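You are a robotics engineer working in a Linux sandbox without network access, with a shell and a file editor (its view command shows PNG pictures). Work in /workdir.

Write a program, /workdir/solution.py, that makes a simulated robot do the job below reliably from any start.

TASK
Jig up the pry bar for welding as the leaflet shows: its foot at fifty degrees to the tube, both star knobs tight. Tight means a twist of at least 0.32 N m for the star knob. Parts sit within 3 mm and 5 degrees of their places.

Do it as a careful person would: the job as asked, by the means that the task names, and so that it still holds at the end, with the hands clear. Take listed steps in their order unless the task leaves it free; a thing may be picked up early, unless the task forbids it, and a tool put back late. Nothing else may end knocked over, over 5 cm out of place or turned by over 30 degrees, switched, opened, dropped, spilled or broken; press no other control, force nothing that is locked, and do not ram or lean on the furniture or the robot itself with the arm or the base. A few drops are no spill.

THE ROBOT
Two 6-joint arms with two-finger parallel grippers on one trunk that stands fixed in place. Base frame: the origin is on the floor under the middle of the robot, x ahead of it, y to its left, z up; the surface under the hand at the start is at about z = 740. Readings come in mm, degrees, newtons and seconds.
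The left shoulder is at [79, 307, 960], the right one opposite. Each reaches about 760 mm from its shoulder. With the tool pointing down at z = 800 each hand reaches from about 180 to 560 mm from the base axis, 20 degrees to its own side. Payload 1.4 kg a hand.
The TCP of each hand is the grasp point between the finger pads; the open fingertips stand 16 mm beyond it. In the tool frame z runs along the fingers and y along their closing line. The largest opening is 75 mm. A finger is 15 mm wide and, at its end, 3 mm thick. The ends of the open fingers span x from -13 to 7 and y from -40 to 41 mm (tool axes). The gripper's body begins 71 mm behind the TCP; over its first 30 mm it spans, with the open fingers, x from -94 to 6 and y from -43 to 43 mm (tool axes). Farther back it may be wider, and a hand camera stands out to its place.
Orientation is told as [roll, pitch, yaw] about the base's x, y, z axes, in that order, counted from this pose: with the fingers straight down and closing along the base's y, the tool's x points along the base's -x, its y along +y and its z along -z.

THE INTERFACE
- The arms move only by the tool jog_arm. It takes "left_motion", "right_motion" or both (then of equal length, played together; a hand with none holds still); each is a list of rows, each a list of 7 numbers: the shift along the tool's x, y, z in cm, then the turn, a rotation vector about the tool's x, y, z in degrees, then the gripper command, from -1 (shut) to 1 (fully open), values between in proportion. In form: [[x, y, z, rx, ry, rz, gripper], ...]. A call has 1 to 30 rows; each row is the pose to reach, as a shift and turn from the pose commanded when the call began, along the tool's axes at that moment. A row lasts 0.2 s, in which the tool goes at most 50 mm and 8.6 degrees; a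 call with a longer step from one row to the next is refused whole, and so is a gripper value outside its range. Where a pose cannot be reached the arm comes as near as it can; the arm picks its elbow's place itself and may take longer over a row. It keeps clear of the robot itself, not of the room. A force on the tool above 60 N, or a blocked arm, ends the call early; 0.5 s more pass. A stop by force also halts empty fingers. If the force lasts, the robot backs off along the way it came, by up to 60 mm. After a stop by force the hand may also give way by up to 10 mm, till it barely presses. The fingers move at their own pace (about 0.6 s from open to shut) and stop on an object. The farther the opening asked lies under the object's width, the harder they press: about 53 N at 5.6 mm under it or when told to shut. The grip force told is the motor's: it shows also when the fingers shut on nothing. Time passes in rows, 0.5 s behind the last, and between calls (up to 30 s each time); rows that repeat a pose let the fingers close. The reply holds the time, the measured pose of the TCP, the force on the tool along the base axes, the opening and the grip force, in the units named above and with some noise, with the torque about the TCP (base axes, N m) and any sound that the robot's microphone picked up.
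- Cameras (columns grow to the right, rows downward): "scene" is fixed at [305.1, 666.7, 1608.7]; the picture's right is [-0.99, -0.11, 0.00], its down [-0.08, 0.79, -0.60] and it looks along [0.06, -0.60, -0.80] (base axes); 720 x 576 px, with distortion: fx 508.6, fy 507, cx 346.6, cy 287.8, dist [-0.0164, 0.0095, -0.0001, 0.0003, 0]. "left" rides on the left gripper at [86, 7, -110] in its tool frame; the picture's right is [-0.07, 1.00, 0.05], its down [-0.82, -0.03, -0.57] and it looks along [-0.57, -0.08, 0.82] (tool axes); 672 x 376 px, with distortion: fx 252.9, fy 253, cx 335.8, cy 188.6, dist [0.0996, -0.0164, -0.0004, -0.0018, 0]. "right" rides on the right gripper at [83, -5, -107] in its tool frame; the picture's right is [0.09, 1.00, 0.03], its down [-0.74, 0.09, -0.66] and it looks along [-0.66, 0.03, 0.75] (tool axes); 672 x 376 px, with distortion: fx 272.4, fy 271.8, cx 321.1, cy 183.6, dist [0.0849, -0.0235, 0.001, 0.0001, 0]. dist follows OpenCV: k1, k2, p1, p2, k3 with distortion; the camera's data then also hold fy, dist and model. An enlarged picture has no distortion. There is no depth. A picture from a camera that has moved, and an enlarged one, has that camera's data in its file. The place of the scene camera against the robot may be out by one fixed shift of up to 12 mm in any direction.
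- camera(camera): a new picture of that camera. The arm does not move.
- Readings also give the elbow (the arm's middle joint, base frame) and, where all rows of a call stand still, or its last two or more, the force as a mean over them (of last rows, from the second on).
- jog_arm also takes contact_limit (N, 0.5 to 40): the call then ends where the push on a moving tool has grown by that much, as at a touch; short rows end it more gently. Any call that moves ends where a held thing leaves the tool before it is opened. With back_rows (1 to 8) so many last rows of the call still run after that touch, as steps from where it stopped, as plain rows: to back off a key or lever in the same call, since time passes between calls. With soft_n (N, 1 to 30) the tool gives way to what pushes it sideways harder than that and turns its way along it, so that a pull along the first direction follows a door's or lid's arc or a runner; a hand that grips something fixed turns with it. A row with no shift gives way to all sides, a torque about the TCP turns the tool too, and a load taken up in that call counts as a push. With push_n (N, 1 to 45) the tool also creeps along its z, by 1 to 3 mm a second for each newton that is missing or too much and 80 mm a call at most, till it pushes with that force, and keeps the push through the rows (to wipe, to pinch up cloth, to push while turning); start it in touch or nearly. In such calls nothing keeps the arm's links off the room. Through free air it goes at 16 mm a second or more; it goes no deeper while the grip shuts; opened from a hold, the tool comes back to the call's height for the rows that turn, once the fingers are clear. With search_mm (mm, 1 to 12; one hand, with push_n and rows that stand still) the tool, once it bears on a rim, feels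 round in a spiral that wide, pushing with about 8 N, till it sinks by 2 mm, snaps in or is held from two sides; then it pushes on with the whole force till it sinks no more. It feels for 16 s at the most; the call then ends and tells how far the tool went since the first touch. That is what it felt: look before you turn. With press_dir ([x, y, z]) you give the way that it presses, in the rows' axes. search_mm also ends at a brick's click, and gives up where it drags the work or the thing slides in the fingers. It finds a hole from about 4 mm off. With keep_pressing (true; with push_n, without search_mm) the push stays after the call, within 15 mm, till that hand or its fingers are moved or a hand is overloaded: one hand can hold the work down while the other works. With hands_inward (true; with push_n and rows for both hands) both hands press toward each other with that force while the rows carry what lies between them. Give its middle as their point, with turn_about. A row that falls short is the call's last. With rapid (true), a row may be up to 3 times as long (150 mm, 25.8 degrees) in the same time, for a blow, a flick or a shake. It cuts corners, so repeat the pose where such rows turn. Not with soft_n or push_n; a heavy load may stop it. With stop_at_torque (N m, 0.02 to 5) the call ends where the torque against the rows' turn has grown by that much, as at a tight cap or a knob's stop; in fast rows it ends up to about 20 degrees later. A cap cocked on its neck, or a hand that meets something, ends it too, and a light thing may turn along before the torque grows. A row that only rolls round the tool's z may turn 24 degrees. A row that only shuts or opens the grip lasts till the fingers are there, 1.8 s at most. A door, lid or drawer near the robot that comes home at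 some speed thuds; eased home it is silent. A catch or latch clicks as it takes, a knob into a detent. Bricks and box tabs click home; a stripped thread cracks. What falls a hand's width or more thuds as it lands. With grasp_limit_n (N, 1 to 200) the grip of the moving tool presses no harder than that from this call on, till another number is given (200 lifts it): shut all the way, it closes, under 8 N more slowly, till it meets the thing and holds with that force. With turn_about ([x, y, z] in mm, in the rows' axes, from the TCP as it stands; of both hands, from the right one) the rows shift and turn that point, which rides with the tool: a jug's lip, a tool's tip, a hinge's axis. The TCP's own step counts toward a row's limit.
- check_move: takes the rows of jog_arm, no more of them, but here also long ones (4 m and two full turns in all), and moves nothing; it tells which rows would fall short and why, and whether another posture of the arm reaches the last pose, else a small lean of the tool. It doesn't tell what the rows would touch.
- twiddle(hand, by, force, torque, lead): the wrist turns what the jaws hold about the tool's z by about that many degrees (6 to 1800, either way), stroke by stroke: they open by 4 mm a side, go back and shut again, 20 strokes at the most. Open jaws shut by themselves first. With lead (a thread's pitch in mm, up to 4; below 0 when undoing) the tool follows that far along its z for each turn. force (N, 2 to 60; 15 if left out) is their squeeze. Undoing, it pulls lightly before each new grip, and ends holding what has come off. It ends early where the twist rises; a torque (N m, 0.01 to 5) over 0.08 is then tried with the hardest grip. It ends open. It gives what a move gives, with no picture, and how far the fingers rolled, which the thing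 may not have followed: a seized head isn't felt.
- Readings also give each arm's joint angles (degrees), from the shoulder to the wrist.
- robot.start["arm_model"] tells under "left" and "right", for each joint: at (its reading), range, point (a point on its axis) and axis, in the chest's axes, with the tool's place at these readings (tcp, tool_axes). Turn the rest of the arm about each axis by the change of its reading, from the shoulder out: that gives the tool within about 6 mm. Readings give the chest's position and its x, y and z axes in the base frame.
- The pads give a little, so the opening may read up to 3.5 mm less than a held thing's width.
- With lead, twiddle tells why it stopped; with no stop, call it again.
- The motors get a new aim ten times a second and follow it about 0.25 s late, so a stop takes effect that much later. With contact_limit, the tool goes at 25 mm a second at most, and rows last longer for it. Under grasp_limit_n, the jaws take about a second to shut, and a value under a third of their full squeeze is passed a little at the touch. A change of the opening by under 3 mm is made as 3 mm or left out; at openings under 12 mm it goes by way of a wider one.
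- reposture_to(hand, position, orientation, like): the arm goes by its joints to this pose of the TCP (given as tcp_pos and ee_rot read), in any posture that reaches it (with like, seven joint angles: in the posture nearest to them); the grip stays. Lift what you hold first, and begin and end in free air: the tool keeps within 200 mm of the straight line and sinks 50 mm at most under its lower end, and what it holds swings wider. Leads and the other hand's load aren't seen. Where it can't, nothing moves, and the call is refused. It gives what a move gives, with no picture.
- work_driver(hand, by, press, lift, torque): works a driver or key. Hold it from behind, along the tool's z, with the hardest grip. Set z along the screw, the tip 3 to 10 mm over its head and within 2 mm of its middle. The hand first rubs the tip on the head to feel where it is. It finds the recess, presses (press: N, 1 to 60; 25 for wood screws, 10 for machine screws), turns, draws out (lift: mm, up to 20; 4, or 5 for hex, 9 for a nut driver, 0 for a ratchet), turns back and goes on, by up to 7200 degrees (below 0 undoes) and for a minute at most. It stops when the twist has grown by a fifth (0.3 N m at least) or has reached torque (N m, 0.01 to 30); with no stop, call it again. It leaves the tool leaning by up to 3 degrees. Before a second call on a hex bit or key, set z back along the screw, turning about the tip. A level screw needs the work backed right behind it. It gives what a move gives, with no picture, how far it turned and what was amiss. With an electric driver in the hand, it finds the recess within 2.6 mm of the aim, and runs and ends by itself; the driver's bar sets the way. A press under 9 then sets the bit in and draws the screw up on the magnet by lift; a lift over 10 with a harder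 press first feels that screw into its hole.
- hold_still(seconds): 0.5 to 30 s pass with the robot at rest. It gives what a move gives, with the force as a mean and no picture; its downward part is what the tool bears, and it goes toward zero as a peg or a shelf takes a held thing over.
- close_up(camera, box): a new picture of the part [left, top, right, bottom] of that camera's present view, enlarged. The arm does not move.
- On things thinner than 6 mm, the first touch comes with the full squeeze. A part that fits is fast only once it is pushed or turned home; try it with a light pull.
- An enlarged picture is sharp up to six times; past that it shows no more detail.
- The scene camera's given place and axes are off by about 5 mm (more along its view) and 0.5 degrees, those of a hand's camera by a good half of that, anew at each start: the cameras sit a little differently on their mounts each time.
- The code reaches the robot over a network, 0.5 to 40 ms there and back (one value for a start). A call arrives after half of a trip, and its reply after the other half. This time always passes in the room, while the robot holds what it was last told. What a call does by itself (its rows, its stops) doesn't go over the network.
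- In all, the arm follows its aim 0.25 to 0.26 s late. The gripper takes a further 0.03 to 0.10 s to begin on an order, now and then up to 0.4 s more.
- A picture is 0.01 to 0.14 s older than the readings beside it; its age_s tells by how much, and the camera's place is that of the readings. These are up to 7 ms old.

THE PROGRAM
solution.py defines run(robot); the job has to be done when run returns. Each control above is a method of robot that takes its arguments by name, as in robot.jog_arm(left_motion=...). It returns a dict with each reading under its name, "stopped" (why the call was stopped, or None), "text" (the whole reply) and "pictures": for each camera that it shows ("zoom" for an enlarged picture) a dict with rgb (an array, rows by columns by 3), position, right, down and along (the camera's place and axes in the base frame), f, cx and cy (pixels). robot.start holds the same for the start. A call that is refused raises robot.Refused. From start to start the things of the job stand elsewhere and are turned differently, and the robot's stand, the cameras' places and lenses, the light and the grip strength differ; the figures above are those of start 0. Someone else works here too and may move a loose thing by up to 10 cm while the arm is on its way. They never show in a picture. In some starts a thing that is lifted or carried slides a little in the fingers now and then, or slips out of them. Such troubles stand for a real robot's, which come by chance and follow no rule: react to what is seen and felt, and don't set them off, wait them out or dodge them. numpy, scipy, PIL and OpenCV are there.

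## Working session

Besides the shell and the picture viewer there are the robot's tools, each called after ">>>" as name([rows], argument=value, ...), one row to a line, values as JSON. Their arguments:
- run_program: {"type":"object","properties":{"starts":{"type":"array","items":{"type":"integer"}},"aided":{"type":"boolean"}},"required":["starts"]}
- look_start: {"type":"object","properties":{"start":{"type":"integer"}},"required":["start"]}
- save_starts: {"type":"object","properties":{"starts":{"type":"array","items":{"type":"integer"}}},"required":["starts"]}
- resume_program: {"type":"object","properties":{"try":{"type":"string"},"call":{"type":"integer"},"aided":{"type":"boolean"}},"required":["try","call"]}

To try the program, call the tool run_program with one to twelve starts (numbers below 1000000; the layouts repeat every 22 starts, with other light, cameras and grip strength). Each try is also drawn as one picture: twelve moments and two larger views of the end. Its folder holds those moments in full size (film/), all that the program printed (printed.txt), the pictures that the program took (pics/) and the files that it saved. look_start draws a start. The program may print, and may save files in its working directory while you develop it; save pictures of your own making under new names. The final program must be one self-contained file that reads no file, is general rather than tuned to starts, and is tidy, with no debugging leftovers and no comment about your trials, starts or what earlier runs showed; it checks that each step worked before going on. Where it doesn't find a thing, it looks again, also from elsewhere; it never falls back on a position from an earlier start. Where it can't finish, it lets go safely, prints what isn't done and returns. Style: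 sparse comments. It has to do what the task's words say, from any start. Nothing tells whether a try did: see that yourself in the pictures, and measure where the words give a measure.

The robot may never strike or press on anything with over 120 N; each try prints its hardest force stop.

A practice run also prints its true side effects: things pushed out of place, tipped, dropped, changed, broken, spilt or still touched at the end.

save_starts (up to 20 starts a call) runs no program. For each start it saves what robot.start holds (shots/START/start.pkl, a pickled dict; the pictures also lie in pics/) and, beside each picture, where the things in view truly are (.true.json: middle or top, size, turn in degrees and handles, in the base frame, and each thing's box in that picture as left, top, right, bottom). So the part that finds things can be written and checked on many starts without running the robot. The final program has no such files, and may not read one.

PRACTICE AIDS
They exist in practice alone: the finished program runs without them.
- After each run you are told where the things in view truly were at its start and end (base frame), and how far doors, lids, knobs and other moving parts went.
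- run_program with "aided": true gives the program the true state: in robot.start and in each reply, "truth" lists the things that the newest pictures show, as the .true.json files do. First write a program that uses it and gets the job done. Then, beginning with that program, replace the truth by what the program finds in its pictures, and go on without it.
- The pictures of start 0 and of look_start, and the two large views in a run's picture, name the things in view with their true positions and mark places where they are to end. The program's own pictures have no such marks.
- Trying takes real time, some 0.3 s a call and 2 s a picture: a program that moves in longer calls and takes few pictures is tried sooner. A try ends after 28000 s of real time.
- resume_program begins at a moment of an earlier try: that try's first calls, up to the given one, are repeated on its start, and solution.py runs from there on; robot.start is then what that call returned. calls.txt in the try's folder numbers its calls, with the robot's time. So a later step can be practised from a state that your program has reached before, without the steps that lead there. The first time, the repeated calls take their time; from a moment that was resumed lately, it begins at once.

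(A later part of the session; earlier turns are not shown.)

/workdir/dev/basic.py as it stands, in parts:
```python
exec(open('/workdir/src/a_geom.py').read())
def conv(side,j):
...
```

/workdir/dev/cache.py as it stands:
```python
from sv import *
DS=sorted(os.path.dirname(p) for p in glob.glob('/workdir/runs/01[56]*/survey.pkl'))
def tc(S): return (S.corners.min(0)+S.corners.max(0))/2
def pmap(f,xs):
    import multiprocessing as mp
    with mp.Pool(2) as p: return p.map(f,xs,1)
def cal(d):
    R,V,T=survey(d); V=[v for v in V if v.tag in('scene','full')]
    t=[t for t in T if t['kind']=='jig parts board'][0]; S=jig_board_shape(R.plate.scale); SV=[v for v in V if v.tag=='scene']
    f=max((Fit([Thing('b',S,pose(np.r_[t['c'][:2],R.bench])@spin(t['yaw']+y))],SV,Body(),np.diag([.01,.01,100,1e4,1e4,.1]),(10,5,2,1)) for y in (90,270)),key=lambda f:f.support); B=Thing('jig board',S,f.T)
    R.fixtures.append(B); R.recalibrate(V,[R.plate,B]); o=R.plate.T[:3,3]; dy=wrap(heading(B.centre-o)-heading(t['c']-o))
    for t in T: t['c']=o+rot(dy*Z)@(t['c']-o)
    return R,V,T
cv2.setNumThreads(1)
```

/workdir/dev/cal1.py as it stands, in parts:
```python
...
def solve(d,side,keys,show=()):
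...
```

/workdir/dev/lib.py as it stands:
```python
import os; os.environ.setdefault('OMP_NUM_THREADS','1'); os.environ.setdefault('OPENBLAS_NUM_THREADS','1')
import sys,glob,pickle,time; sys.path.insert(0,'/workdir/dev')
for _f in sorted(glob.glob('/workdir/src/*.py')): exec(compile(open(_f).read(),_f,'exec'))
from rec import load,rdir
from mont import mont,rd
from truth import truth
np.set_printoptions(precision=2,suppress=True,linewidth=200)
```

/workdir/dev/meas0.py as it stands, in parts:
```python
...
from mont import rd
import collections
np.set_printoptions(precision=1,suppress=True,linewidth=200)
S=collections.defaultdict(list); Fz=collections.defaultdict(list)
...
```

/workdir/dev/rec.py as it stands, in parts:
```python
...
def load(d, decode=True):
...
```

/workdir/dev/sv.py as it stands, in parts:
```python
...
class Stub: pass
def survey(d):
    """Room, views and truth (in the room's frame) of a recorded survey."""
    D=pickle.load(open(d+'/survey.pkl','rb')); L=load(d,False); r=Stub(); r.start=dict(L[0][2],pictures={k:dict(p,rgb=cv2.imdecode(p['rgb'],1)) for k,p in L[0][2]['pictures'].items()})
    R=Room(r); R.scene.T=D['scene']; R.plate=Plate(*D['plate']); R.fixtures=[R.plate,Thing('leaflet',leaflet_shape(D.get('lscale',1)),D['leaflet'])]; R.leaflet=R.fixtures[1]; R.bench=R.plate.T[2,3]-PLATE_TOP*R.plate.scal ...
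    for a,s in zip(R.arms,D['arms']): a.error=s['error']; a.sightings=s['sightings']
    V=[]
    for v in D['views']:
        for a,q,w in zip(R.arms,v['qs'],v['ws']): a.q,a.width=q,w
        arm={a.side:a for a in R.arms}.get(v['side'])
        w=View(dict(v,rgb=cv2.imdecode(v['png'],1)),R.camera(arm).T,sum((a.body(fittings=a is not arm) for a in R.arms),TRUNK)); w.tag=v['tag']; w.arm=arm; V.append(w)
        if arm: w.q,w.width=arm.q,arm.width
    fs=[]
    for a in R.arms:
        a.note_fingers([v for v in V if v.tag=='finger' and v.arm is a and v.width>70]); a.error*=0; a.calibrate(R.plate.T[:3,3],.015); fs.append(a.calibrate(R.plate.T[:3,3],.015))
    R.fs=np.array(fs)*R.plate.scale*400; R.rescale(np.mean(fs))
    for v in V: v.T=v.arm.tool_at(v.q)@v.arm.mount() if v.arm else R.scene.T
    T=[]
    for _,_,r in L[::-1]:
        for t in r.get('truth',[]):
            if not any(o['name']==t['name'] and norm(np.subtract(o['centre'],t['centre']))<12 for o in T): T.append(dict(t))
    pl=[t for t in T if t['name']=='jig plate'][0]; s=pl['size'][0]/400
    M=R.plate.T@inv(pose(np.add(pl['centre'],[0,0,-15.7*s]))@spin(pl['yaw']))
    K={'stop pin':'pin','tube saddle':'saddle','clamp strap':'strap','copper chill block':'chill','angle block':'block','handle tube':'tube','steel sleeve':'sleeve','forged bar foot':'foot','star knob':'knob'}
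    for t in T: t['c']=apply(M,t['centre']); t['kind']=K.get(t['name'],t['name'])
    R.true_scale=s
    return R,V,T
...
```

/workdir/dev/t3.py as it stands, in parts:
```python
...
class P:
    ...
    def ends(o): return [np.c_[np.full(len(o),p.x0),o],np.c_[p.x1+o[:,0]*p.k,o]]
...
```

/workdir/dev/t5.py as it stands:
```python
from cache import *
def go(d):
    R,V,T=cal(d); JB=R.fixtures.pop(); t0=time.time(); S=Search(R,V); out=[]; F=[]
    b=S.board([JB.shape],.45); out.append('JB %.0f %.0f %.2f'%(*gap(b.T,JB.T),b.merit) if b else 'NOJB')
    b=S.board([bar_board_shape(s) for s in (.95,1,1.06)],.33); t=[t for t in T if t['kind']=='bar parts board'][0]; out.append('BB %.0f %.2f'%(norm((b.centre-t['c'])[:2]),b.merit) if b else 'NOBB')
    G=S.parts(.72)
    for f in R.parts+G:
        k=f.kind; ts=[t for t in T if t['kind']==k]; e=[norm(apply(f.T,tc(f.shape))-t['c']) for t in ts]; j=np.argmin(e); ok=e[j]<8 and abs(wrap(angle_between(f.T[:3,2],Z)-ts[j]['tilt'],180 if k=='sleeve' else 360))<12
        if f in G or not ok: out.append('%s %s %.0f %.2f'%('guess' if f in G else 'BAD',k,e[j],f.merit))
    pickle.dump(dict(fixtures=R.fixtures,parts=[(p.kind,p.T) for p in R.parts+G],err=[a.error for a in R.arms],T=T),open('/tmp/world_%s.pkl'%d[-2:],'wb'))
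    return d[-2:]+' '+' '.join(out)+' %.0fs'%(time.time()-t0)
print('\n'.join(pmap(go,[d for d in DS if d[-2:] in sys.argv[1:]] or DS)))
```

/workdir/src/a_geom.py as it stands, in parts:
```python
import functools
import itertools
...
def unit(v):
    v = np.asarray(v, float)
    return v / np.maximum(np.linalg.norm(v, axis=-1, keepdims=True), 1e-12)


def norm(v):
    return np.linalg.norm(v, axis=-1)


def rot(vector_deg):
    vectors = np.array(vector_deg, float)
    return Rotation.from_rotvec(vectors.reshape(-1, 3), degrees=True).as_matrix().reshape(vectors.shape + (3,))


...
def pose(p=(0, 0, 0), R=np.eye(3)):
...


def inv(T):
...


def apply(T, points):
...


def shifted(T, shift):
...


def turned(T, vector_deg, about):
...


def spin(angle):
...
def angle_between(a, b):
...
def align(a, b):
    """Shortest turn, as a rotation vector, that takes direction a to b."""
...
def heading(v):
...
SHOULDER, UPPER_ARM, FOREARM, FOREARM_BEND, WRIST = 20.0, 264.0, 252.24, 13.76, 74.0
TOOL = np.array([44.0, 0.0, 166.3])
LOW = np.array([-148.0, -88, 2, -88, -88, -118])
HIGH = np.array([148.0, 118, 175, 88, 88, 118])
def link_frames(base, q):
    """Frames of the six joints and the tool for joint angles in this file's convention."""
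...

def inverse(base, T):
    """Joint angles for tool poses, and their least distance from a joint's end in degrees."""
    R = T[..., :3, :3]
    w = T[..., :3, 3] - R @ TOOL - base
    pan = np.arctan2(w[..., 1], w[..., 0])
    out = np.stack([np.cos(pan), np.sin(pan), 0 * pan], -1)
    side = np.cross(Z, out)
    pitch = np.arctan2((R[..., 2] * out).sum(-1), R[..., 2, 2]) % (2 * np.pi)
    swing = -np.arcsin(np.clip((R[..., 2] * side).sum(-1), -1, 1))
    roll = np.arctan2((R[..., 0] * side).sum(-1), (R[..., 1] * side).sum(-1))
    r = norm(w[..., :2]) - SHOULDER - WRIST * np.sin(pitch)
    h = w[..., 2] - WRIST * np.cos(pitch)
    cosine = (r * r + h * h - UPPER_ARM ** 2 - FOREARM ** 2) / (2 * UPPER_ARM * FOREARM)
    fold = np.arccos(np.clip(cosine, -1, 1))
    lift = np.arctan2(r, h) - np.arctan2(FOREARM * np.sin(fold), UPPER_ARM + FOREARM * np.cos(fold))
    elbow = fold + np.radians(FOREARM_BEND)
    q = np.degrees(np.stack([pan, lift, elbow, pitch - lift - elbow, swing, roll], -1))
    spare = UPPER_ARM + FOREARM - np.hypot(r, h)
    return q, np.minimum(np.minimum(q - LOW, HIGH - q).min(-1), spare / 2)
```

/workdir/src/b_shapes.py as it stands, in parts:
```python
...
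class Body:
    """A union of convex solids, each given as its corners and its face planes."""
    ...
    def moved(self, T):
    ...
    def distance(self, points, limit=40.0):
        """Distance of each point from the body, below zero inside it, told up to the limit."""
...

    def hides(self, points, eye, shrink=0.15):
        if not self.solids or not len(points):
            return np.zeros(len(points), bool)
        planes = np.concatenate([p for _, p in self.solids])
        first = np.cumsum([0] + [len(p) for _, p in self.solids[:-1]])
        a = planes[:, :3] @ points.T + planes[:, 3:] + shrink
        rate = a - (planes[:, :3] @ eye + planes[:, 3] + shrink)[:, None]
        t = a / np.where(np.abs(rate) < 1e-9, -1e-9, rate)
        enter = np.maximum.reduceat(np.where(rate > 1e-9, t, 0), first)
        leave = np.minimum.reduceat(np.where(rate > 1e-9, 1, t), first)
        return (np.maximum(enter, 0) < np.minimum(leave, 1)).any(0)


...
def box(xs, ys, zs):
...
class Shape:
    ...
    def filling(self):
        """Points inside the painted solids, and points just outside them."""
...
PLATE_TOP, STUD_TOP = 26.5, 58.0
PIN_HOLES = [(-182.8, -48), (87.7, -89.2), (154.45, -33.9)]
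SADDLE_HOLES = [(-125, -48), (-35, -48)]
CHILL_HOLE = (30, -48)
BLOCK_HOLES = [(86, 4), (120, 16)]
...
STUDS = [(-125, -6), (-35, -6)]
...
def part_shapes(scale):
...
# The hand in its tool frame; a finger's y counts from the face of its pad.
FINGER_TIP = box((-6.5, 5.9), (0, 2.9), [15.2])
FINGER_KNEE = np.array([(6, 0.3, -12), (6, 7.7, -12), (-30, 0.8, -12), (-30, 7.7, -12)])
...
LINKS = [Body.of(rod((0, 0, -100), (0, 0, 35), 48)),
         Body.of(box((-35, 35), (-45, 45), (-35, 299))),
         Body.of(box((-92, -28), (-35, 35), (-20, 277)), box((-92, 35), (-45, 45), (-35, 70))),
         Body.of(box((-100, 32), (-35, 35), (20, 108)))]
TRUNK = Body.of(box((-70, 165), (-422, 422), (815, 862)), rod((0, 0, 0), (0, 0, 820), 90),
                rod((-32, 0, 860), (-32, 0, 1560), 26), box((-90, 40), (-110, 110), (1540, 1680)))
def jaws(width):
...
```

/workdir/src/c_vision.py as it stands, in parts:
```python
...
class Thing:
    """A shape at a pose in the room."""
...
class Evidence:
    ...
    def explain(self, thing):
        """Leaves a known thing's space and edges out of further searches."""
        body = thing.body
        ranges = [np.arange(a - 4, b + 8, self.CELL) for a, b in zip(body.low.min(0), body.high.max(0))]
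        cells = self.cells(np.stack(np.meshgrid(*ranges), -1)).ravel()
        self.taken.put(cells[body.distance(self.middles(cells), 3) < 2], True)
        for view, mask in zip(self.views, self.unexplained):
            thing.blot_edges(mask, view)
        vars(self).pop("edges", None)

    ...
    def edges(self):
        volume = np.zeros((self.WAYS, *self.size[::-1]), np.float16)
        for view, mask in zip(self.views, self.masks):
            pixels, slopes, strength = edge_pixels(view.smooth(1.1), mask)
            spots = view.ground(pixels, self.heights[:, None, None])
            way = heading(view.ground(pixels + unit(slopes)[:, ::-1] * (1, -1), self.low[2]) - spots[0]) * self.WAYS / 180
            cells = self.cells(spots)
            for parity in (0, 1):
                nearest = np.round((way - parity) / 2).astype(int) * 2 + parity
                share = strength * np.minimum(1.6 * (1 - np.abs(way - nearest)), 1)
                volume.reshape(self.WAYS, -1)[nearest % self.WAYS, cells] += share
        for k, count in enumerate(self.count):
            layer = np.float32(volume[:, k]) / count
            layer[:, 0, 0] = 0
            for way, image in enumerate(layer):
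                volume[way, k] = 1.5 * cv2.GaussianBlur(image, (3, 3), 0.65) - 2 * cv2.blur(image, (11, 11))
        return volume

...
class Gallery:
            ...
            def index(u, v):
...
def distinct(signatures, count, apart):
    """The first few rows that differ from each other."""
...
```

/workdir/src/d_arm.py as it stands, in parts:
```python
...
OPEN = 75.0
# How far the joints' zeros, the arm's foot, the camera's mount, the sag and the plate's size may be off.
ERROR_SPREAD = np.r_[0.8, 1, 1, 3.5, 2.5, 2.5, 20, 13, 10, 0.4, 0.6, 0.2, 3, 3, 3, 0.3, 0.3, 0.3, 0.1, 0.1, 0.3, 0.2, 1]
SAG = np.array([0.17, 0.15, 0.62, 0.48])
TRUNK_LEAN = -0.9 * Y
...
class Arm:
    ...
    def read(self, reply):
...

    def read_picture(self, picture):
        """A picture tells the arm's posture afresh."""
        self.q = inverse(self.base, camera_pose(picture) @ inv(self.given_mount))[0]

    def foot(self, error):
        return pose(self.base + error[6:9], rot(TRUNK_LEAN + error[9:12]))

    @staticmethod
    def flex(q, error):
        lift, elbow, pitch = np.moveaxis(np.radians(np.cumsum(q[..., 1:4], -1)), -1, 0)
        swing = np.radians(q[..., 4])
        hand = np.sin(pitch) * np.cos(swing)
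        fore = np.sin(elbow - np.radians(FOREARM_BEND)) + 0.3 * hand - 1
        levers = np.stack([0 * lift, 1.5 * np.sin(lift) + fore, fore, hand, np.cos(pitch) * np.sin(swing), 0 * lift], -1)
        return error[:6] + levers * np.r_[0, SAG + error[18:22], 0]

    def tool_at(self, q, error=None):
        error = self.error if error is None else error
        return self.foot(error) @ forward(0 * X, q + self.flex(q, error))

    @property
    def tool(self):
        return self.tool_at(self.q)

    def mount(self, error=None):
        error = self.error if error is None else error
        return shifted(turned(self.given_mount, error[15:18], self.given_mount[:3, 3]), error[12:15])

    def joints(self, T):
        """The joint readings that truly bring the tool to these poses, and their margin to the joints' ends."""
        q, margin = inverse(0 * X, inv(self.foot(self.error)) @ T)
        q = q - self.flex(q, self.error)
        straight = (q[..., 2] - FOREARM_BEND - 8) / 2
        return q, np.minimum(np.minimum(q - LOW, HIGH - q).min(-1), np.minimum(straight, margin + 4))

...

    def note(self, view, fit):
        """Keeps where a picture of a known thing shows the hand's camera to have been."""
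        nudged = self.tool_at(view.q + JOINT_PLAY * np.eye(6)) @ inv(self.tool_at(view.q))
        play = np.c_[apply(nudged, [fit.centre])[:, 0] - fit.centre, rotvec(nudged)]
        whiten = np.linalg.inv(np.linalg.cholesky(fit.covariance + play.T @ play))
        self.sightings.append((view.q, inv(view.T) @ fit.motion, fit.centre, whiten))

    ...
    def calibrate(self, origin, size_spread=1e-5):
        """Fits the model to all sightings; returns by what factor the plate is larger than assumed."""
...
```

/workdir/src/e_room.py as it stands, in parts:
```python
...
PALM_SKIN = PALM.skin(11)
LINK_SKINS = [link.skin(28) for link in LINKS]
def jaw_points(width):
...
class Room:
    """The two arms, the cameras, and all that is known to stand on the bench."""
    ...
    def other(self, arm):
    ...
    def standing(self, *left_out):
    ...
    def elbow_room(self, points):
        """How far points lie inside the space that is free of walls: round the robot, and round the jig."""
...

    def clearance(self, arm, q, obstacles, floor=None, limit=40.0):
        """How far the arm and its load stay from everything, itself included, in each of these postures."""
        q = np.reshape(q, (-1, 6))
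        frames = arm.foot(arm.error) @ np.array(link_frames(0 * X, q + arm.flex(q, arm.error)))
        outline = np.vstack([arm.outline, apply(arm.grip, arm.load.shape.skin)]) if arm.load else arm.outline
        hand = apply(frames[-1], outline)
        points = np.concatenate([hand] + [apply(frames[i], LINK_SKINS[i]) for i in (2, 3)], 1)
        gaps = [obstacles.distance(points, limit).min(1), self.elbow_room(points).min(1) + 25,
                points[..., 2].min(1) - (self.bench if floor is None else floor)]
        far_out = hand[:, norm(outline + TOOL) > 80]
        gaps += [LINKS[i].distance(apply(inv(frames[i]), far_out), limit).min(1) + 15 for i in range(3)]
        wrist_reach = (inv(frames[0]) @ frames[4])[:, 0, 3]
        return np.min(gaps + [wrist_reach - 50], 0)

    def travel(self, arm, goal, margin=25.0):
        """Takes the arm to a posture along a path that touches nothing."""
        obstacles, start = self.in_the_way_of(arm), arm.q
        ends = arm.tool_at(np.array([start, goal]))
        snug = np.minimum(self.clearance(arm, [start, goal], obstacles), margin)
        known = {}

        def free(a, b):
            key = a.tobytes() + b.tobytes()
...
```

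```bash
cd /workdir && python - <<'E'
import re
p='src/d_arm.py'; s=open(p).read()
s=s.replace('''# How far the joints' zeros, the arm's foot, the camera's mount, the sag and the plate's size may be off.
ERROR_SPREAD = np.r_[0.8, 1, 1, 3.5, 2.5, 2.5, 20, 13, 10, 0.4, 0.6, 0.2, 3, 3, 3, 0.3, 0.3, 0.3, 0.1, 0.1, 0.3, 0.2, 1]
''','''# How far the joints' zeros, the arm's foot, the camera's mount, the sag, the tool and the plate's size may be off.
ERROR_SPREAD = np.r_[0.5, 0.6, 0.7, 3, 1.5, 2, 13, 13, 10, 0.35, 0.5, 0.6, 3, 3, 3, 0.3, 0.3, 0.3,
                     0.1, 0.1, 0.3, 0.2, 1, 2.3, 2.5, 1]
''')
a=s.index('    @staticmethod\n    def flex'); b=s.index('    @property\n    def tool(self)')
s=s[:a]+'''    @staticmethod
    def flex(q, error):
        """By how much the joints truly stand off their readings."""
        lift, elbow, pitch = np.moveaxis(np.radians(np.cumsum(q[..., 1:4], -1)), -1, 0)
        swing, none = np.radians(q[..., 4]), 0 * lift
        hand = np.sin(pitch) * np.cos(swing)
        fore = np.sin(elbow - np.radians(FOREARM_BEND)) + 0.3 * hand - 1
        levers = np.stack([none, 1.5 * np.sin(lift) + fore, fore, hand, np.cos(pitch) * np.sin(swing), none], -1)
        drift = nudge(q, error[22:25] + (4.19 * error[3], -0.77 * error[5], -0.77 * error[3]))
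        drift /= np.maximum(np.abs(drift).max(-1, keepdims=True) / 8.6, 1)
        return error[:6] + levers * np.r_[0, SAG + error[18:22], 0] + drift

    def frames(self, q, error=None):
        error = self.error if error is None else error
        return self.foot(error) @ np.array(link_frames(0 * X, q + self.flex(q, error)))

    def tool_at(self, q, error=None):
        return self.frames(q, error)[-1]

'''+s[b:]
a=s.index('    def joints(self, T):'); b=s.index('    def note(self')
s=s[:a]+'''    def joints(self, T, rounds=6):
        """The joint readings that truly bring the tool to these poses, and their margin to the joints' ends."""
        true, margin = inverse(0 * X, inv(self.foot(self.error)) @ T)
        q = true
        for _ in range(rounds):
            q = true - self.flex(q, self.error)
        straight = (np.minimum(q, true)[..., 2] - FOREARM_BEND - 10) / 2
        return q, np.minimum(np.minimum(q - LOW, HIGH - q).min(-1), np.minimum(straight, margin + 1))

    def body(self, q=None, fittings=True):
        frames = self.frames(self.q if q is None else q)
        hand = (jaws(self.width) + (self.fittings if fittings else Body())).moved(frames[-1])
        return sum((link.moved(frame) for link, frame in zip(LINKS, frames)), hand)

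'''+s[b:]
open(p,'w').write(s)
p='src/a_geom.py'; s=open(p).read()
s=s.replace('''def inverse(base, T):''','''def nudge(q, shift):
    """The small change of the joints that shifts the tool without turning it."""
    *joints, tool = link_frames(0 * X, q)
    axes = [frame[..., :3, :3] @ axis for frame, axis in zip(joints, (Z, Y, Y, Y, X, Z))]
    moves = np.stack([np.cross(axis, (tool - frame)[..., :3, 3]) for frame, axis in zip(joints, axes)], -2)
    J = np.concatenate([moves, 1000 * np.stack(axes, -2)], -1)
    return np.degrees(np.linalg.solve(J @ np.swapaxes(J, -1, -2) + 100 * np.eye(6), (moves @ shift)[..., None])[..., 0])


def inverse(base, T):''')
open(p,'w').write(s)
p='src/e_room.py'; s=open(p).read()
s=s.replace('''        frames = arm.foot(arm.error) @ np.array(link_frames(0 * X, q + arm.flex(q, arm.error)))
''','''        frames = arm.frames(q)
''')
open(p,'w').write(s)
p='dev/sv.py'; s=open(p).read()
s=s.replace("a.error=s['error']; ","a.error=s['error'] if len(s['error'])==len(ERROR_SPREAD) else a.error; ")
s=s.replace("    V=[]\n","    for a in R.arms: a.calibrate(R.plate.T[:3,3])\n    V=[]\n")
open(p,'w').write(s)
E
cat > dev/t9.py <<'E'
from cache import *
def go(d):
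    t0=time.time(); R,V,T=survey(d); out=[]
    for a in R.arms:
        q,seen,c,W=(np.array(x) for x in zip(*a.sightings)); m=a.tool_at(q)@a.mount()@seen
        out.append('%.1f'%np.sqrt((norm(apply(m,c[:,None])[:,0]-c)**2).mean()))
    return '%s %s %s %.0fs'%(d[-2:],(R.fs-R.true_scale*400).round(1),out,time.time()-t0)
print('\n'.join(pmap(go,DS)))
E
cd dev && python t9.py
```

```text
44 [-1.2 -0.3] ['1.1', '1.6'] 2s
46 [0.3 1.2] ['1.2', '2.0'] 2s
47 [-0.5  0.2] ['1.3', '2.8'] 2s
48 [0.2 1.5] ['1.2', '1.8'] 2s
49 [ 2.6 -1. ] ['1.2', '1.2'] 2s
50 [0.6 0.1] ['1.1', '1.5'] 2s
51 [0.2 0.7] ['1.0', '1.1'] 2s
52 [-1.2  0.1] ['1.2', '0.9'] 2s
53 [1.1 0.9] ['1.0', '1.5'] 2s
55 [-0.   0.8] ['1.0', '1.2'] 2s
54 [0.5 0.2] ['1.1', '1.3'] 2s
56 [0.1 1.6] ['1.1', '1.2'] 2s
57 [-0.3 -0.4] ['1.1', '1.3'] 2s
58 [-0.2  1.7] ['1.0', '1.2'] 2s
59 [-0.1  0.5] ['1.0', '1.6'] 2s
60 [0.3 2.9] ['1.0', '1.5'] 2s
61 [-0.1 -0.4] ['1.4', '1.4'] 2s
62 [-0.4  1. ] ['1.4', '1.2'] 2s
64 [0.1 0.4] ['0.7', '1.5'] 2s
65 [0.1 1.4] ['1.1', '1.1'] 2s
67 [-0.2  1.9] ['1.0', '1.1'] 2s
```

View /workdir/start0/pics/000_scene.png

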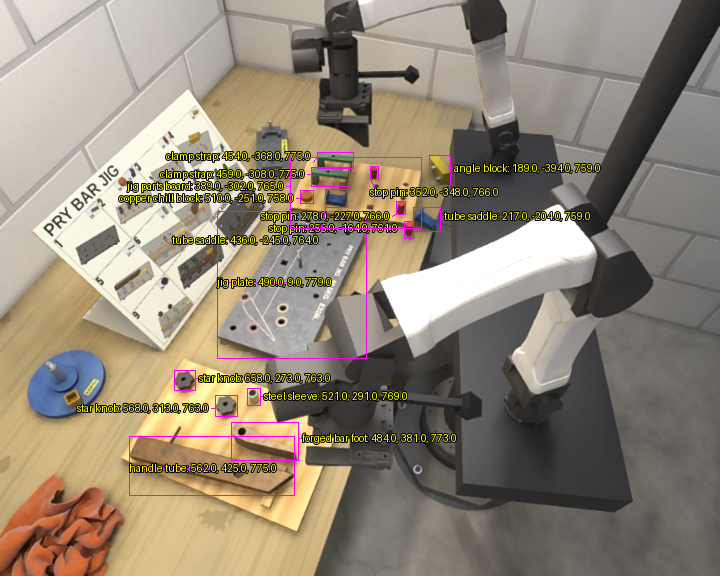

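```bash
cd /workdir
python - <<'E'
p='src/c_vision.py'; s=open(p).read()
s=s.replace("""        for view, mask in zip(self.views, self.masks):
            pixels, slopes""","""        for view, mask in zip(self.views, self.unexplained):
            pixels, slopes""")
open(p,'w').write(s)
E
cd dev && (time python t5.py) > /tmp/t5.log 2>&1 &
cd /workdir/dev && python - <<'E'
from cache import *
for d in DS:
    W=pickle.load(open('/tmp/world_%s.pkl'%d[-2:],'rb')); P=W['fixtures'][0]
    print(d[-2:],P.T[:2,3].round(),round(heading(P.T[:3,0])),' '.join('%s:%d/%d'%(k[:2],angle_between(T[:3,2],Z),min(norm(T[:2,3]-(60,y)) for y in(300,-300))) for k,T in W['parts']))
E
```

```text
44 [490.  25.] 76 st:0/403 st:0/405 sa:28/190 sa:0/382 pi:0/245 pi:0/234 pi:0/294 tu:0/473 kn:0/595 kn:0/505 ch:0/456 fo:0/477 sl:2/459 bl:89/132
46 [400. 236.] -88 sa:89/507 tu:0/457 kn:1/470 kn:1/410 fo:0/297 sl:0/356 st:0/557 sa:0/549 bl:89/400 st:15/602 pi:0/328 ch:42/629
47 [424. 202.] -98 bl:0/332 st:0/446 st:0/455 sa:0/360 sa:0/440 pi:1/182 pi:0/319 pi:0/370 tu:2/540 kn:0/555 kn:0/504 ch:1/514 fo:0/279 sl:1/431
48 [527.  99.] -87 bl:0/376 st:89/459 st:0/487 sa:0/491 sa:0/426 pi:0/280 pi:0/373 tu:0/589 kn:3/566 kn:0/606 fo:0/426 sl:2/496 ch:1/554 pi:0/567
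49 [507.  40.] 179 bl:0/397 st:0/507 st:0/515 sa:0/249 sa:0/498 pi:0/270 pi:0/367 pi:0/534 tu:0/507 kn:0/624 kn:0/553 ch:0/569 fo:0/450 sl:1/518
50 [511. 217.] -176 bl:0/537 st:0/660 st:53/700 sa:0/536 sa:0/601 pi:0/461 pi:0/427 tu:2/565 kn:0/503 kn:1/532 ch:0/663 fo:0/413 sl:179/431 pi:89/456
51 [545.  50.] -94 bl:23/333 st:15/536 st:0/528 sa:0/509 sa:0/428 pi:0/631 pi:89/442 pi:89/397 tu:0/464 kn:0/599 kn:0/524 ch:0/582 fo:0/460 sl:178/479
52 [463. -11.] -99 bl:22/276 st:0/419 st:0/422 sa:0/318 sa:0/401 pi:90/277 pi:0/202 tu:1/476 kn:0/582 ch:0/475 fo:0/306 sl:2/510 pi:89/441 kn:0/648
53 [506. 130.] -89 bl:9/280 st:22/543 st:17/492 sa:0/500 sa:0/413 pi:0/488 pi:0/453 kn:0/597 kn:1/516 ch:0/577 fo:0/323 sl:1/524 tu:0/472 pi:0/397
55 [478.  39.] 95 bl:89/251 st:0/415 st:14/491 sa:0/190 sa:0/434 pi:89/524 pi:0/208 pi:0/268 kn:0/579 kn:0/522 ch:0/504 fo:0/363 sl:0/490 tu:1/530
54 [533.  93.] -74 bl:22/373 st:0/636 st:0/604 sa:0/362 sa:0/555 pi:0/531 pi:0/475 kn:0/409 ch:0/632 fo:0/224 sl:178/369 tu:0/310 kn:0/486 pi:0/415
56 [410. 199.] -89 bl:0/409 st:0/296 st:0/339 sa:0/238 sa:0/293 pi:0/294 pi:0/280 pi:0/554 tu:2/504 kn:1/400 kn:0/396 fo:0/346 sl:0/352 ch:1/224
57 [492. 119.] -77 bl:0/428 st:89/583 st:0/550 sa:0/449 sa:0/531 pi:89/521 pi:0/643 pi:0/380 tu:2/466 kn:0/426 ch:0/605 fo:0/328 kn:0/497 sl:1/425
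58 [510.  28.] -102 bl:0/320 st:0/437 st:0/440 sa:0/422 sa:89/415 pi:88/444 pi:0/281 pi:89/544 tu:4/486 kn:0/585 ch:1/495 fo:0/488 sl:0/527 kn:0/645
59 [533.  11.] 80 bl:0/324 st:0/452 st:0/455 sa:28/562 sa:0/433 pi:0/216 pi:0/252 pi:0/306 tu:1/565 kn:0/590 kn:0/542 ch:1/513 fo:0/443 sl:179/494
60 [539.  87.] -103 bl:0/409 st:0/431 st:0/490 sa:0/358 sa:0/287 pi:0/233 pi:0/249 pi:0/345 kn:0/631 kn:0/560 ch:0/402 fo:0/387 sl:0/613 tu:0/548
61 [454.  97.] -84 st:0/536 st:15/599 sa:0/502 sa:89/440 pi:0/313 pi:0/314 pi:0/622 tu:0/300 kn:0/456 kn:0/367 ch:0/577 fo:0/292 sl:0/317 bl:0/422
62 [539.  12.] -122 bl:0/260 st:0/365 st:0/388 sa:0/314 sa:0/386 pi:89/274 pi:90/245 tu:1/626 kn:0/659 ch:1/456 fo:0/450 sl:1/629 pi:89/167 kn:0/754
64 [537. 263.] 180 bl:0/508 st:0/637 st:25/672 sa:0/597 sa:0/507 pi:0/372 pi:0/468 pi:0/429 tu:3/600 kn:0/643 kn:0/574 ch:0/659 fo:0/377 sl:0/538
65 [359. 235.] -82 bl:0/369 st:34/488 st:0/491 sa:0/400 sa:0/479 pi:0/428 pi:0/227 tu:0/470 ch:1/550 fo:0/267 sl:0/346 pi:89/468 kn:1/377
67 [428. 180.] -79 bl:0/446 st:0/574 st:23/625 sa:0/553 sa:28/357 pi:0/302 pi:0/306 tu:1/345 kn:0/477 kn:0/375 ch:0/630 fo:92/181 sl:0/348 pi:0/394
```

```bash
cd /workdir && python - <<'E'
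p='src/b_shapes.py'; s=open(p).read()
s=s.replace('''    def hides(self, points, eye''','''    def span(self, points, way):
        """Where lines through the points first enter the body and last leave it."""
        first, last = np.full(points.shape[:-1], 999.0), np.full(points.shape[:-1], -999.0)
        for _, planes in self.solids:
            rate = planes[:, :3] @ way + 1e-7
            t = -(points @ planes[:, :3].T + planes[:, 3]) / rate
            enter, leave = t[..., rate < 0].max(-1), t[..., rate > 0].min(-1)
            met = enter < leave
            first[met], last[met] = np.minimum(first, enter)[met], np.maximum(last, leave)[met]
        return first, last

    def hides(self, points, eye''')
s=s.replace('''FINGER_TIP = box((-6.5, 5.9), (0, 2.9), [15.2])''','''TIP = 15.2
FINGER_TIP = box((-6.5, 5.9), (0, 2.9), [TIP])''')
open(p,'w').write(s)
E
cat > src/g_plan.py <<'E'


# ---------------------------------------------------------------- planning

ROUND = spin(np.arange(0, 360, 15.0))
# The poses of a part that cannot be told from the plain one.
SYMMETRY = {"pin": ROUND, "chill": ROUND, "saddle": ROUND[::12], "knob": ROUND[::4],
            "sleeve": np.vstack([ROUND, turned(ROUND, 180 * X, 17 * Z)])}
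WEIGHT = {"tube": 4.0, "foot": 6.5, "block": 4.0, "strap": 2.0, "saddle": 1.5}
# The ways in which the jaws can close on a part, each with the spots to close on.
PINCHES = {
    "pin": [(Y, box([0], [0], (-7, 6, 16, 26)))],
    "chill": [(Y, box([0], [0], (-6.5, 7.5))), (Z, [(11, 0, 7)])],
    "saddle": [(X, [(0, 0, 8), (0, 19, 8), (0, 24, 20), (0, 0, -6.5)]), (Y, box((0, 7), [0], (7, 14, 21)))],
    "block": [(rot(-3 * Z) @ Y, box((0, 13, 26, 40), [0], (7, 19))), (Z, box((0, 17, 34, 52), (-10, 10), [13]))],
    "tube": [(Y, box((-125, -94, -62, -36, -12), [0], [10])), (Z, box((-94, -62, -30), (-12, 12), [10]))],
    "sleeve": [(Y, box([0], [0], (17, 28))), (Z, [(0, 0, 17)])],
    "foot": [(Y, box((16, 31), [-12], (5, 22, 39))), (rot(6.75 * Z) @ Y, box((52, 69), [-10], (5, 22, 39))),
             (Z, box((36, 52, 68), [-10], [22]))],
    "strap": [(X, box([0], (-30, -10, 10, 34), [40])), (X, box([0], [36], (8, 24))), (Z, box([0], (-35, -14, 14), [40]))],
    "knob": [(Y, [(0, 0, 15)]), (X, [(0, 0, 15)]), (Z, [(13, 0, 15)])],
}
PAD = np.array([(x, 0, TIP - z) for z in np.r_[1:27:2, 29:66:4] for x in np.arange(5, -6.5 - 0.9 * z, -2 - 3 * (z > 27))])
PLAY = 8.0

Hold = collections.namedtuple("Hold", "cost grip width pose")


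def symmetry(kind, scale):
    poses = SYMMETRY.get(kind, ROUND[:1])
    return pose(poses[:, :3, 3] * scale, poses[:, :3, :3])


def pinches(kind, shape, scale):
    """The sound grips on a part: what speaks against each, the tool's pose in the part's frame, and the width."""
    rows, weight = [], shape.filling[0].mean(0)
    turns = (rot(np.outer(np.arange(0, 360, 15), Y))[:, None] @ rot([0 * Z, 180 * Z])).reshape(-1, 3, 3)
    depths = pose(np.outer(np.array([2.5, 6, 11]) - TIP, Z))
    for way, spots in PINCHES[kind]:
        for spot in np.multiply(spots, scale):
            on_axis = len(SYMMETRY.get(kind, ())) > 1 and norm(spot[:2]) == 0
            R = rot(align(Y, way) * (way[1] < 1)) @ turns[::1 + on_axis]
            grips = (pose(spot, R)[:, None] @ depths).reshape(-1, 4, 4)
            first, last = shape.body.span(apply(grips, PAD), way)
            low, high = first.min(1, keepdims=True), last.max(1, keepdims=True)
            give = 1.2 + 3 * (0.9 < way[1] < 1)
            touch = (first < low + give) & (last > high - give) & (PAD[:, 2] > -12)
            if kind in ("pin", "chill", "sleeve") and way[2] == 0:
                touch &= np.abs(apply(grips, PAD)[..., 0]) < 1.5
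            count = touch.sum(1, keepdims=True) + 1e-6
            middle = touch @ PAD / count
            spread = (norm(PAD - middle[:, None]) * touch).sum(1) / count[:, 0] + 1e-6
            lever = norm(np.cross(apply(grips, middle[:, None])[:, 0] - weight, way))
            grips = shifted(grips, (low + high) / 2 * way)
            cost = (5 + WEIGHT.get(kind, 0.8) * lever / 12) / spread + 1.5 * way[2]
            sound = (spread > 1.5) & (high - low < OPEN - PLAY)[:, 0] & (shape.body.distance(apply(grips, PALM_SKIN)).min(1) > 5)
            rows += zip(cost[sound], grips[sound], (high - low)[sound, 0])
    return [np.array(column) for column in zip(*rows)]


def hand_cloud(arm, widths):
    """Points on the hand at each of these openings, and the room that each point wants."""
    shut = np.vstack([jaw_points(0), arm.fitting_points])
    opened = np.vstack([jaw_points(1), arm.fitting_points]) - shut
    return np.float32(shut + np.multiply.outer(widths, opened)), 0.035 * norm(shut - TIP * Z)


def slack(arm, tools, widths, obstacles, floor=-np.inf):
    """How much more room than it wants the hand has at each of these poses."""
    cloud, wanted = hand_cloud(arm, np.broadcast_to(widths, len(tools)))
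    spare = np.full(len(tools), 8.0)
    for step in (9, 1):
        i = np.flatnonzero(spare > -3)
        points = apply(np.float32(tools[i]), cloud[i, ::step])
        spare[i] = (np.minimum(obstacles.distance(points, 14), points[..., 2] - floor) - wanted[::step]).min(1)
    return spare


def shortfall(value, enough, unit_size, least):
    return np.where(value < least, np.inf, (np.maximum(enough - value, 0) / unit_size) ** 2)


def backed(tool, distance):
    return tool @ pose(-distance * Z)


def varied(holds, count):
    """The best holds that differ from each other."""
    holds = sorted((hold for hold in holds if hold.cost < np.inf), key=COST)
    grips = np.reshape([hold.grip for hold in holds], (-1, 4, 4))
    return [holds[i] for i in distinct((grips[:, :3] * (25, 0, 30, 1)).reshape(-1, 12), count, 9.5)]


COST = operator.attrgetter("cost")


class Planner:
    """Chooses the grips by which a part gets from where it is to its place, from hand to hand if need be."""

    def __init__(self, room, kind):
        self.room, self.kind, self.shape = room, kind, room.shapes[kind]
        self.costs, self.grips, self.widths = pinches(kind, self.shape, room.plate.scale)
        self.symmetry = symmetry(kind, room.plate.scale)

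    def holds(self, arm, poses, obstacles, placing):
        """The holds that an arm can take on the part standing at any of these poses."""
        tools = poses[:, None] @ self.grips
        s, g = np.nonzero((tools[..., 2, 2] < 0.1) & (inverse(arm.base, tools)[1] > -15))
        tools = tools[s, g]
        q, margin = arm.joints(np.array([tools, shifted(tools, 30 * Z), backed(tools, 35)]), 2)
        q, margin = q[0], (margin + [[0], [2], [2]]).min(0)
        cameras = tools @ arm.given_mount
        cost = (self.costs[g] + shortfall(margin, 7, 5, 0.5) + (angle_between(tools[:, :3, 2], -Z) / 50) ** 2
                + shortfall(unit((cameras - tools)[:, :3, 3])[:, 2], 0.55, 0.3 if placing else 0.5, -0.1))
        i = np.flatnonzero(cost < np.inf)
        spare = slack(arm, tools[i], self.widths[g[i]] + PLAY, obstacles, self.room.bench)
        cost[i] += shortfall(spare, 3.5, 2.5, -0.5)
        order = np.argsort(cost)[:np.isfinite(cost).sum()]
        order = order[np.unique(g[order] * 4 + s[order] % 4, return_index=True)[1]]
        if len(order):
            cost[order] += shortfall(self.room.clearance(arm, q[order], obstacles, hand=False), 20, 12, 3)
        return sorted((Hold(cost[i], self.grips[g[i]], self.widths[g[i]], poses[s[i]]) for i in order if cost[i] < np.inf), key=COST)

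    def partners(self, arm, hold, others):
        """What it costs to join a hold with each of the other hand's, and that hand's grip in doing so."""
        taker = self.room.other(arm)
        grips = self.symmetry[:, None] @ np.array([other.grip for other in others])
        widths = np.array([other.width for other in others]) + PLAY
        local = inv(hold.grip) @ grips
        s, g = np.nonzero(local[..., 2, 2] < 0.6)
        cost = np.full(grips.shape[:2], np.inf)
        cost[s, g] = 4 + shortfall(slack(taker, local[s, g], widths[g], jaws(hold.width + 3) + arm.fittings), 6, 2.5, 0.5)
        return cost.min(0), grips[cost.argmin(0), np.arange(len(others))]

    def routes(self, starts, ends, breadth):
        """Chains of holds that lead from a starting hold to a final one, the cheapest first."""
        found = []
        for arm in self.room.arms:
            final = {}
            for hold in ends[arm][::-1]:
                final[hold.grip.tobytes()] = hold
            found += [(hold.cost + final[key].cost, arm, [hold]) for hold in starts[arm] if (key := hold.grip.tobytes()) in final]
        chains = [(hold.cost, arm, [hold]) for arm in self.room.arms for hold in varied(starts[arm], breadth)]
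        return sorted(found, key=lambda route: route[0])
E
python - <<'E'
p='/workdir/src/a_geom.py'; s=open(p).read()
s=s.replace("import functools","import collections\nimport functools",1)
open(p,'w').write(s)
p='/workdir/src/e_room.py'; s=open(p).read()
a=s.index('    def clearance(self'); b=s.index('    def travel(')
s=s[:a]+'''    def clearance(self, arm, q, obstacles, floor=None, hand=True):
        """How far the arm and its load stay from everything, itself included, in each of these postures."""
        frames = arm.frames(np.reshape(q, (-1, 6)))
        outline = np.vstack([arm.outline, apply(arm.grip, arm.load.shape.skin)]) if arm.load and hand else arm.outline
        outer = apply(frames[-1], outline)
        points = np.concatenate([outer] * hand + [apply(frames[i], LINK_SKINS[i]) for i in (2, 3)], 1)
        gaps = [obstacles.distance(points).min(1), self.elbow_room(points).min(1) + 25,
                points[..., 2].min(1) - (self.bench if floor is None else floor)]
        far_out = outer[:, norm(outline + TOOL) > 80]
        gaps += [LINKS[i].distance(apply(inv(frames[i]), far_out)).min(1) + 15 for i in range(3)]
        wrist_reach = (inv(frames[0]) @ frames[4])[:, 0, 3]
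        return np.min(gaps + [wrist_reach - 50], 0)

'''+s[b:]
open(p,'w').write(s)
E
cat > dev/world.py <<'E'
from cache import *
def world(d):
    f='/tmp/room_%s.pkl'%d[-2:]
    W=pickle.load(open('/tmp/world_%s.pkl'%d[-2:],'rb')); L=load(d,False); r=Stub(); r.start=dict(L[0][2],pictures={k:dict(p,rgb=cv2.imdecode(p['rgb'],1)) for k,p in L[0][2]['pictures'].items()})
    R=Room(r); R.fixtures=W['fixtures']; R.plate,R.leaflet=R.fixtures[:2]; R.bench=R.plate.T[2,3]-PLATE_TOP*R.plate.scale; R.shapes=part_shapes(R.plate.scale)
    R.parts=[Thing(k,R.shapes[k],T) for k,T in W['parts']]
    for a,e in zip(R.arms,W['err']): a.error[:22]=e[:22]; a.error[22:len(e)-1]=e[22:-1]
    return R
STEPS=[('chill',CHILL_HOLE,0,0)]+[('saddle',h,0,0) for h in SADDLE_HOLES]+[('pin',h,0,0) for h in PIN_HOLES]+[('block',BLOCK_HOLES[0],0,0),('tube',CHILL_HOLE,15,0),('sleeve',CHILL_HOLE,15,0),('foot',(86.6,-74.4),0,50)]+[('strap',h,0,0) for h in STUDS]+[('knob',h,45,0) for h in STUDS]
E
cat > dev/t10.py <<'E'
from world import *
def go(d):
    R=world(d); out=[]; done=[]; t0=time.time(); P={k:Planner(R,k) for k in KIT}; t1=time.time()
    for k,xy,z,yaw in STEPS:
        goal=R.plate.at(xy,z,yaw); ps=[p for p in R.parts if p.kind==k and p not in done]
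        if not ps: continue
        p=ps[0]; pl=P[k]; ob=R.standing(p)+TRUNK
        S={a:pl.holds(a,p.T@pl.symmetry,ob,False) for a in R.arms}; E={a:pl.holds(a,goal@(ROUND if k=='knob' else pl.symmetry),ob,True) for a in R.arms}
        r=pl.routes(S,E,10); f=lambda H:''.join(a.side[0] for a in R.arms if H[a])
        out.append('%s:%s'%(k[:2],'%.0f'%r[0][0] if r else f(S)+'>'+f(E))); p.T=goal; done.append(p)
    return d[-2:]+' '+' '.join(out)+' %.0f+%.0fs'%(t1-t0,time.time()-t1)+(str({k:len(p.grips) for k,p in P.items()}) if d==DS[0] else '')
print('\n'.join(pmap(go,[d for d in DS if d[-2:] in sys.argv[1:]] or DS)))
E
sleep 330; cat /tmp/t5.log
```

```text
44 JB 0 0 0.59 BB 4 0.34 17s
46 JB 0 0 0.61 BB 3 0.39 17s
47 JB 0 0 0.55 BB 19 0.38 18s
48 JB 0 0 0.59 BB 2 0.42 20s
49 JB 0 0 0.52 BB 7 0.34 23s
50 JB 0 0 0.64 BB 2 0.42 guess pin 1 0.64 24s
51 JB 0 0 0.66 BB 23 0.43 20s
52 JB 0 0 0.61 BB 2 0.42 guess pin 1 0.72 guess knob 1 0.71 38s
53 JB 0 0 0.59 NOBB 36s
55 JB 1 0 0.67 BB 11 0.40 19s
54 JB 0 0 0.58 BB 9 0.34 34s
56 JB 0 0 0.59 BB 3 0.45 20s
57 JB 0 0 0.58 BB 8 0.48 guess knob 751 0.56 guess sleeve 2 0.60 39s
58 JB 0 0 0.62 BB 4 0.39 23s
59 JB 0 0 0.58 BB 21 0.34 22s
60 JB 0 0 0.58 BB 698 0.33 33s
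61 JB 0 0 0.60 BB 10 0.41 guess block 1 0.66 30s
62 JB 0 0 0.56 BB 3 0.35 guess pin 2 0.69 26s
64 JB 0 0 0.57 BB 5 0.46 18s
65 JB 0 0 0.54 BB 15 0.34 guess pin 1 0.67 guess knob 1 0.69 guess foot 2 0.68 44s
67 JB 1 0 0.59 BB 10 0.45 27s

real	5m4.765s
user	9m35.571s
sys	0m14.860s
```

```bash
cd /workdir/dev && mkdir -p /workdir/worlds && cp /tmp/world_*.pkl /workdir/worlds/ && time python t10.py
```

```text
44 ch:6 sa:r>lr sa:2 pi:2 pi:3 pi:6 bl:r>lr tu:l>r sl:6 fo:9 st:r>lr st:r>lr kn:3 kn:2 1+3s{'block': 2050, 'strap': 1086, 'saddle': 1073, 'pin': 266, 'tube': 819, 'knob': 252, 'chill': 226, 'foot': 1723, 'sleeve': 216}
46 ch:>lr sa:6 sa:lr>l pi:3 pi:2 pi:2 bl:r>lr tu:4 sl:4 fo:7 st:r>l st:r>l kn:2 kn:2 1+3s
47 ch:5 sa:1 sa:2 pi:2 pi:2 pi:2 bl:2 tu:4 sl:4 fo:7 st:r>l st:lr>l kn:3 kn:2 1+3s
48 ch:6 sa:r>lr sa:4 pi:2 pi:2 pi:3 bl:4 tu:5 sl:4 fo:10 st:r>l st:7 kn:3 kn:4 1+3s
49 ch:6 sa:r> sa:7 pi:6 pi:2 pi:2 bl:2 tu:5 sl:4 fo:7 st:r> st:r>lr kn:6 kn:2 1+3s
50 ch:10 sa:lr> sa:4 pi:4 pi:2 pi:lr>lr bl:12 tu:l>l sl:4 fo:5 st:lr> st:r>l kn:2 kn:2 1+2s
51 ch:>lr sa:r>lr sa:4 pi:12 pi:r>lr pi:lr>lr bl:r>lr tu:5 sl:4 fo:11 st:r>l st:6 kn:3 kn:2 1+2s
52 ch:4 sa:2 sa:2 pi:7 pi:2 pi:r>lr bl:r>lr tu:l>lr sl:4 fo:10 st:6 st:2 kn:3 kn:6 1+3s
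53 ch:7 sa:r>l sa:7 pi:6 pi:2 pi:2 bl:5 tu:5 sl:4 fo:9 st:r>l st:r>l kn:3 kn:2 1+3s
55 ch:6 sa:3 sa:2 pi:r>lr pi:3 pi:2 bl:r>lr tu:l>lr sl:4 fo:7 st:r>lr st:r>lr kn:3 kn:2 1+3s
54 ch:11 sa:7 sa:3 pi:6 pi:2 pi:2 bl:r>l tu:l>lr sl:4 fo:11 st:11 st:6 kn:2 kn:2 1+3s
56 ch:4 sa:3 sa:2 pi:3 pi:2 pi:2 bl:2 tu:lr>lr sl:6 fo:7 st:4 st:3 kn:6 kn:6 1+3s
57 ch:7 sa:7 sa:4 pi:lr>lr pi:7 pi:2 bl:6 tu:4 sl:4 fo:l>lr st:>lr st:6 kn:2 kn:>lr 1+2s
58 ch:4 sa:r>lr sa:r>lr pi:r>lr pi:2 pi:r>lr bl:2 tu:4 sl:5 fo:l>lr st:r>l st:4 kn:3 kn:7 1+2s
59 ch:9 sa:5 sa:3 pi:2 pi:6 pi:2 bl:r>lr tu:l>r sl:6 fo:11 st:r>lr st:r>lr kn:6 kn:3 1+3s
60 ch:4 sa:7 sa:2 pi:6 pi:2 pi:2 bl:r>lr tu:5 sl:6 fo:9 st:r>l st:11 kn:6 kn:3 1+3s
61 ch:5 sa:7 sa:lr>lr pi:6 pi:2 pi:7 bl:2 tu:5 sl:4 fo:l>lr st:8 st:4 kn:2 kn:2 1+3s
62 ch:4 sa:4 sa:8 pi:lr>l pi:7 pi:r>lr bl:2 tu:10 sl:9 fo:9 st:r>l st:r>l kn:>l kn:6 1+2s
64 ch:9 sa:lr> sa:2 pi:6 pi:2 pi:2 bl:lr>l tu:l>l sl:4 fo:10 st:r> st:6 kn:6 kn:2 1+3s
65 ch:6 sa:2 sa:4 pi:2 pi:2 pi:lr>lr bl:3 tu:4 sl:4 fo:7 st:r>l st:7 kn:2 1+3s
67 ch:10 sa:1 sa:8 pi:6 pi:2 pi:2 bl:3 tu:4 sl:4 fo:>lr st:r>l st:r>lr kn:2 kn:2 1+3s
real	0m40.411s
user	1m12.243s
sys	0m3.802s
```

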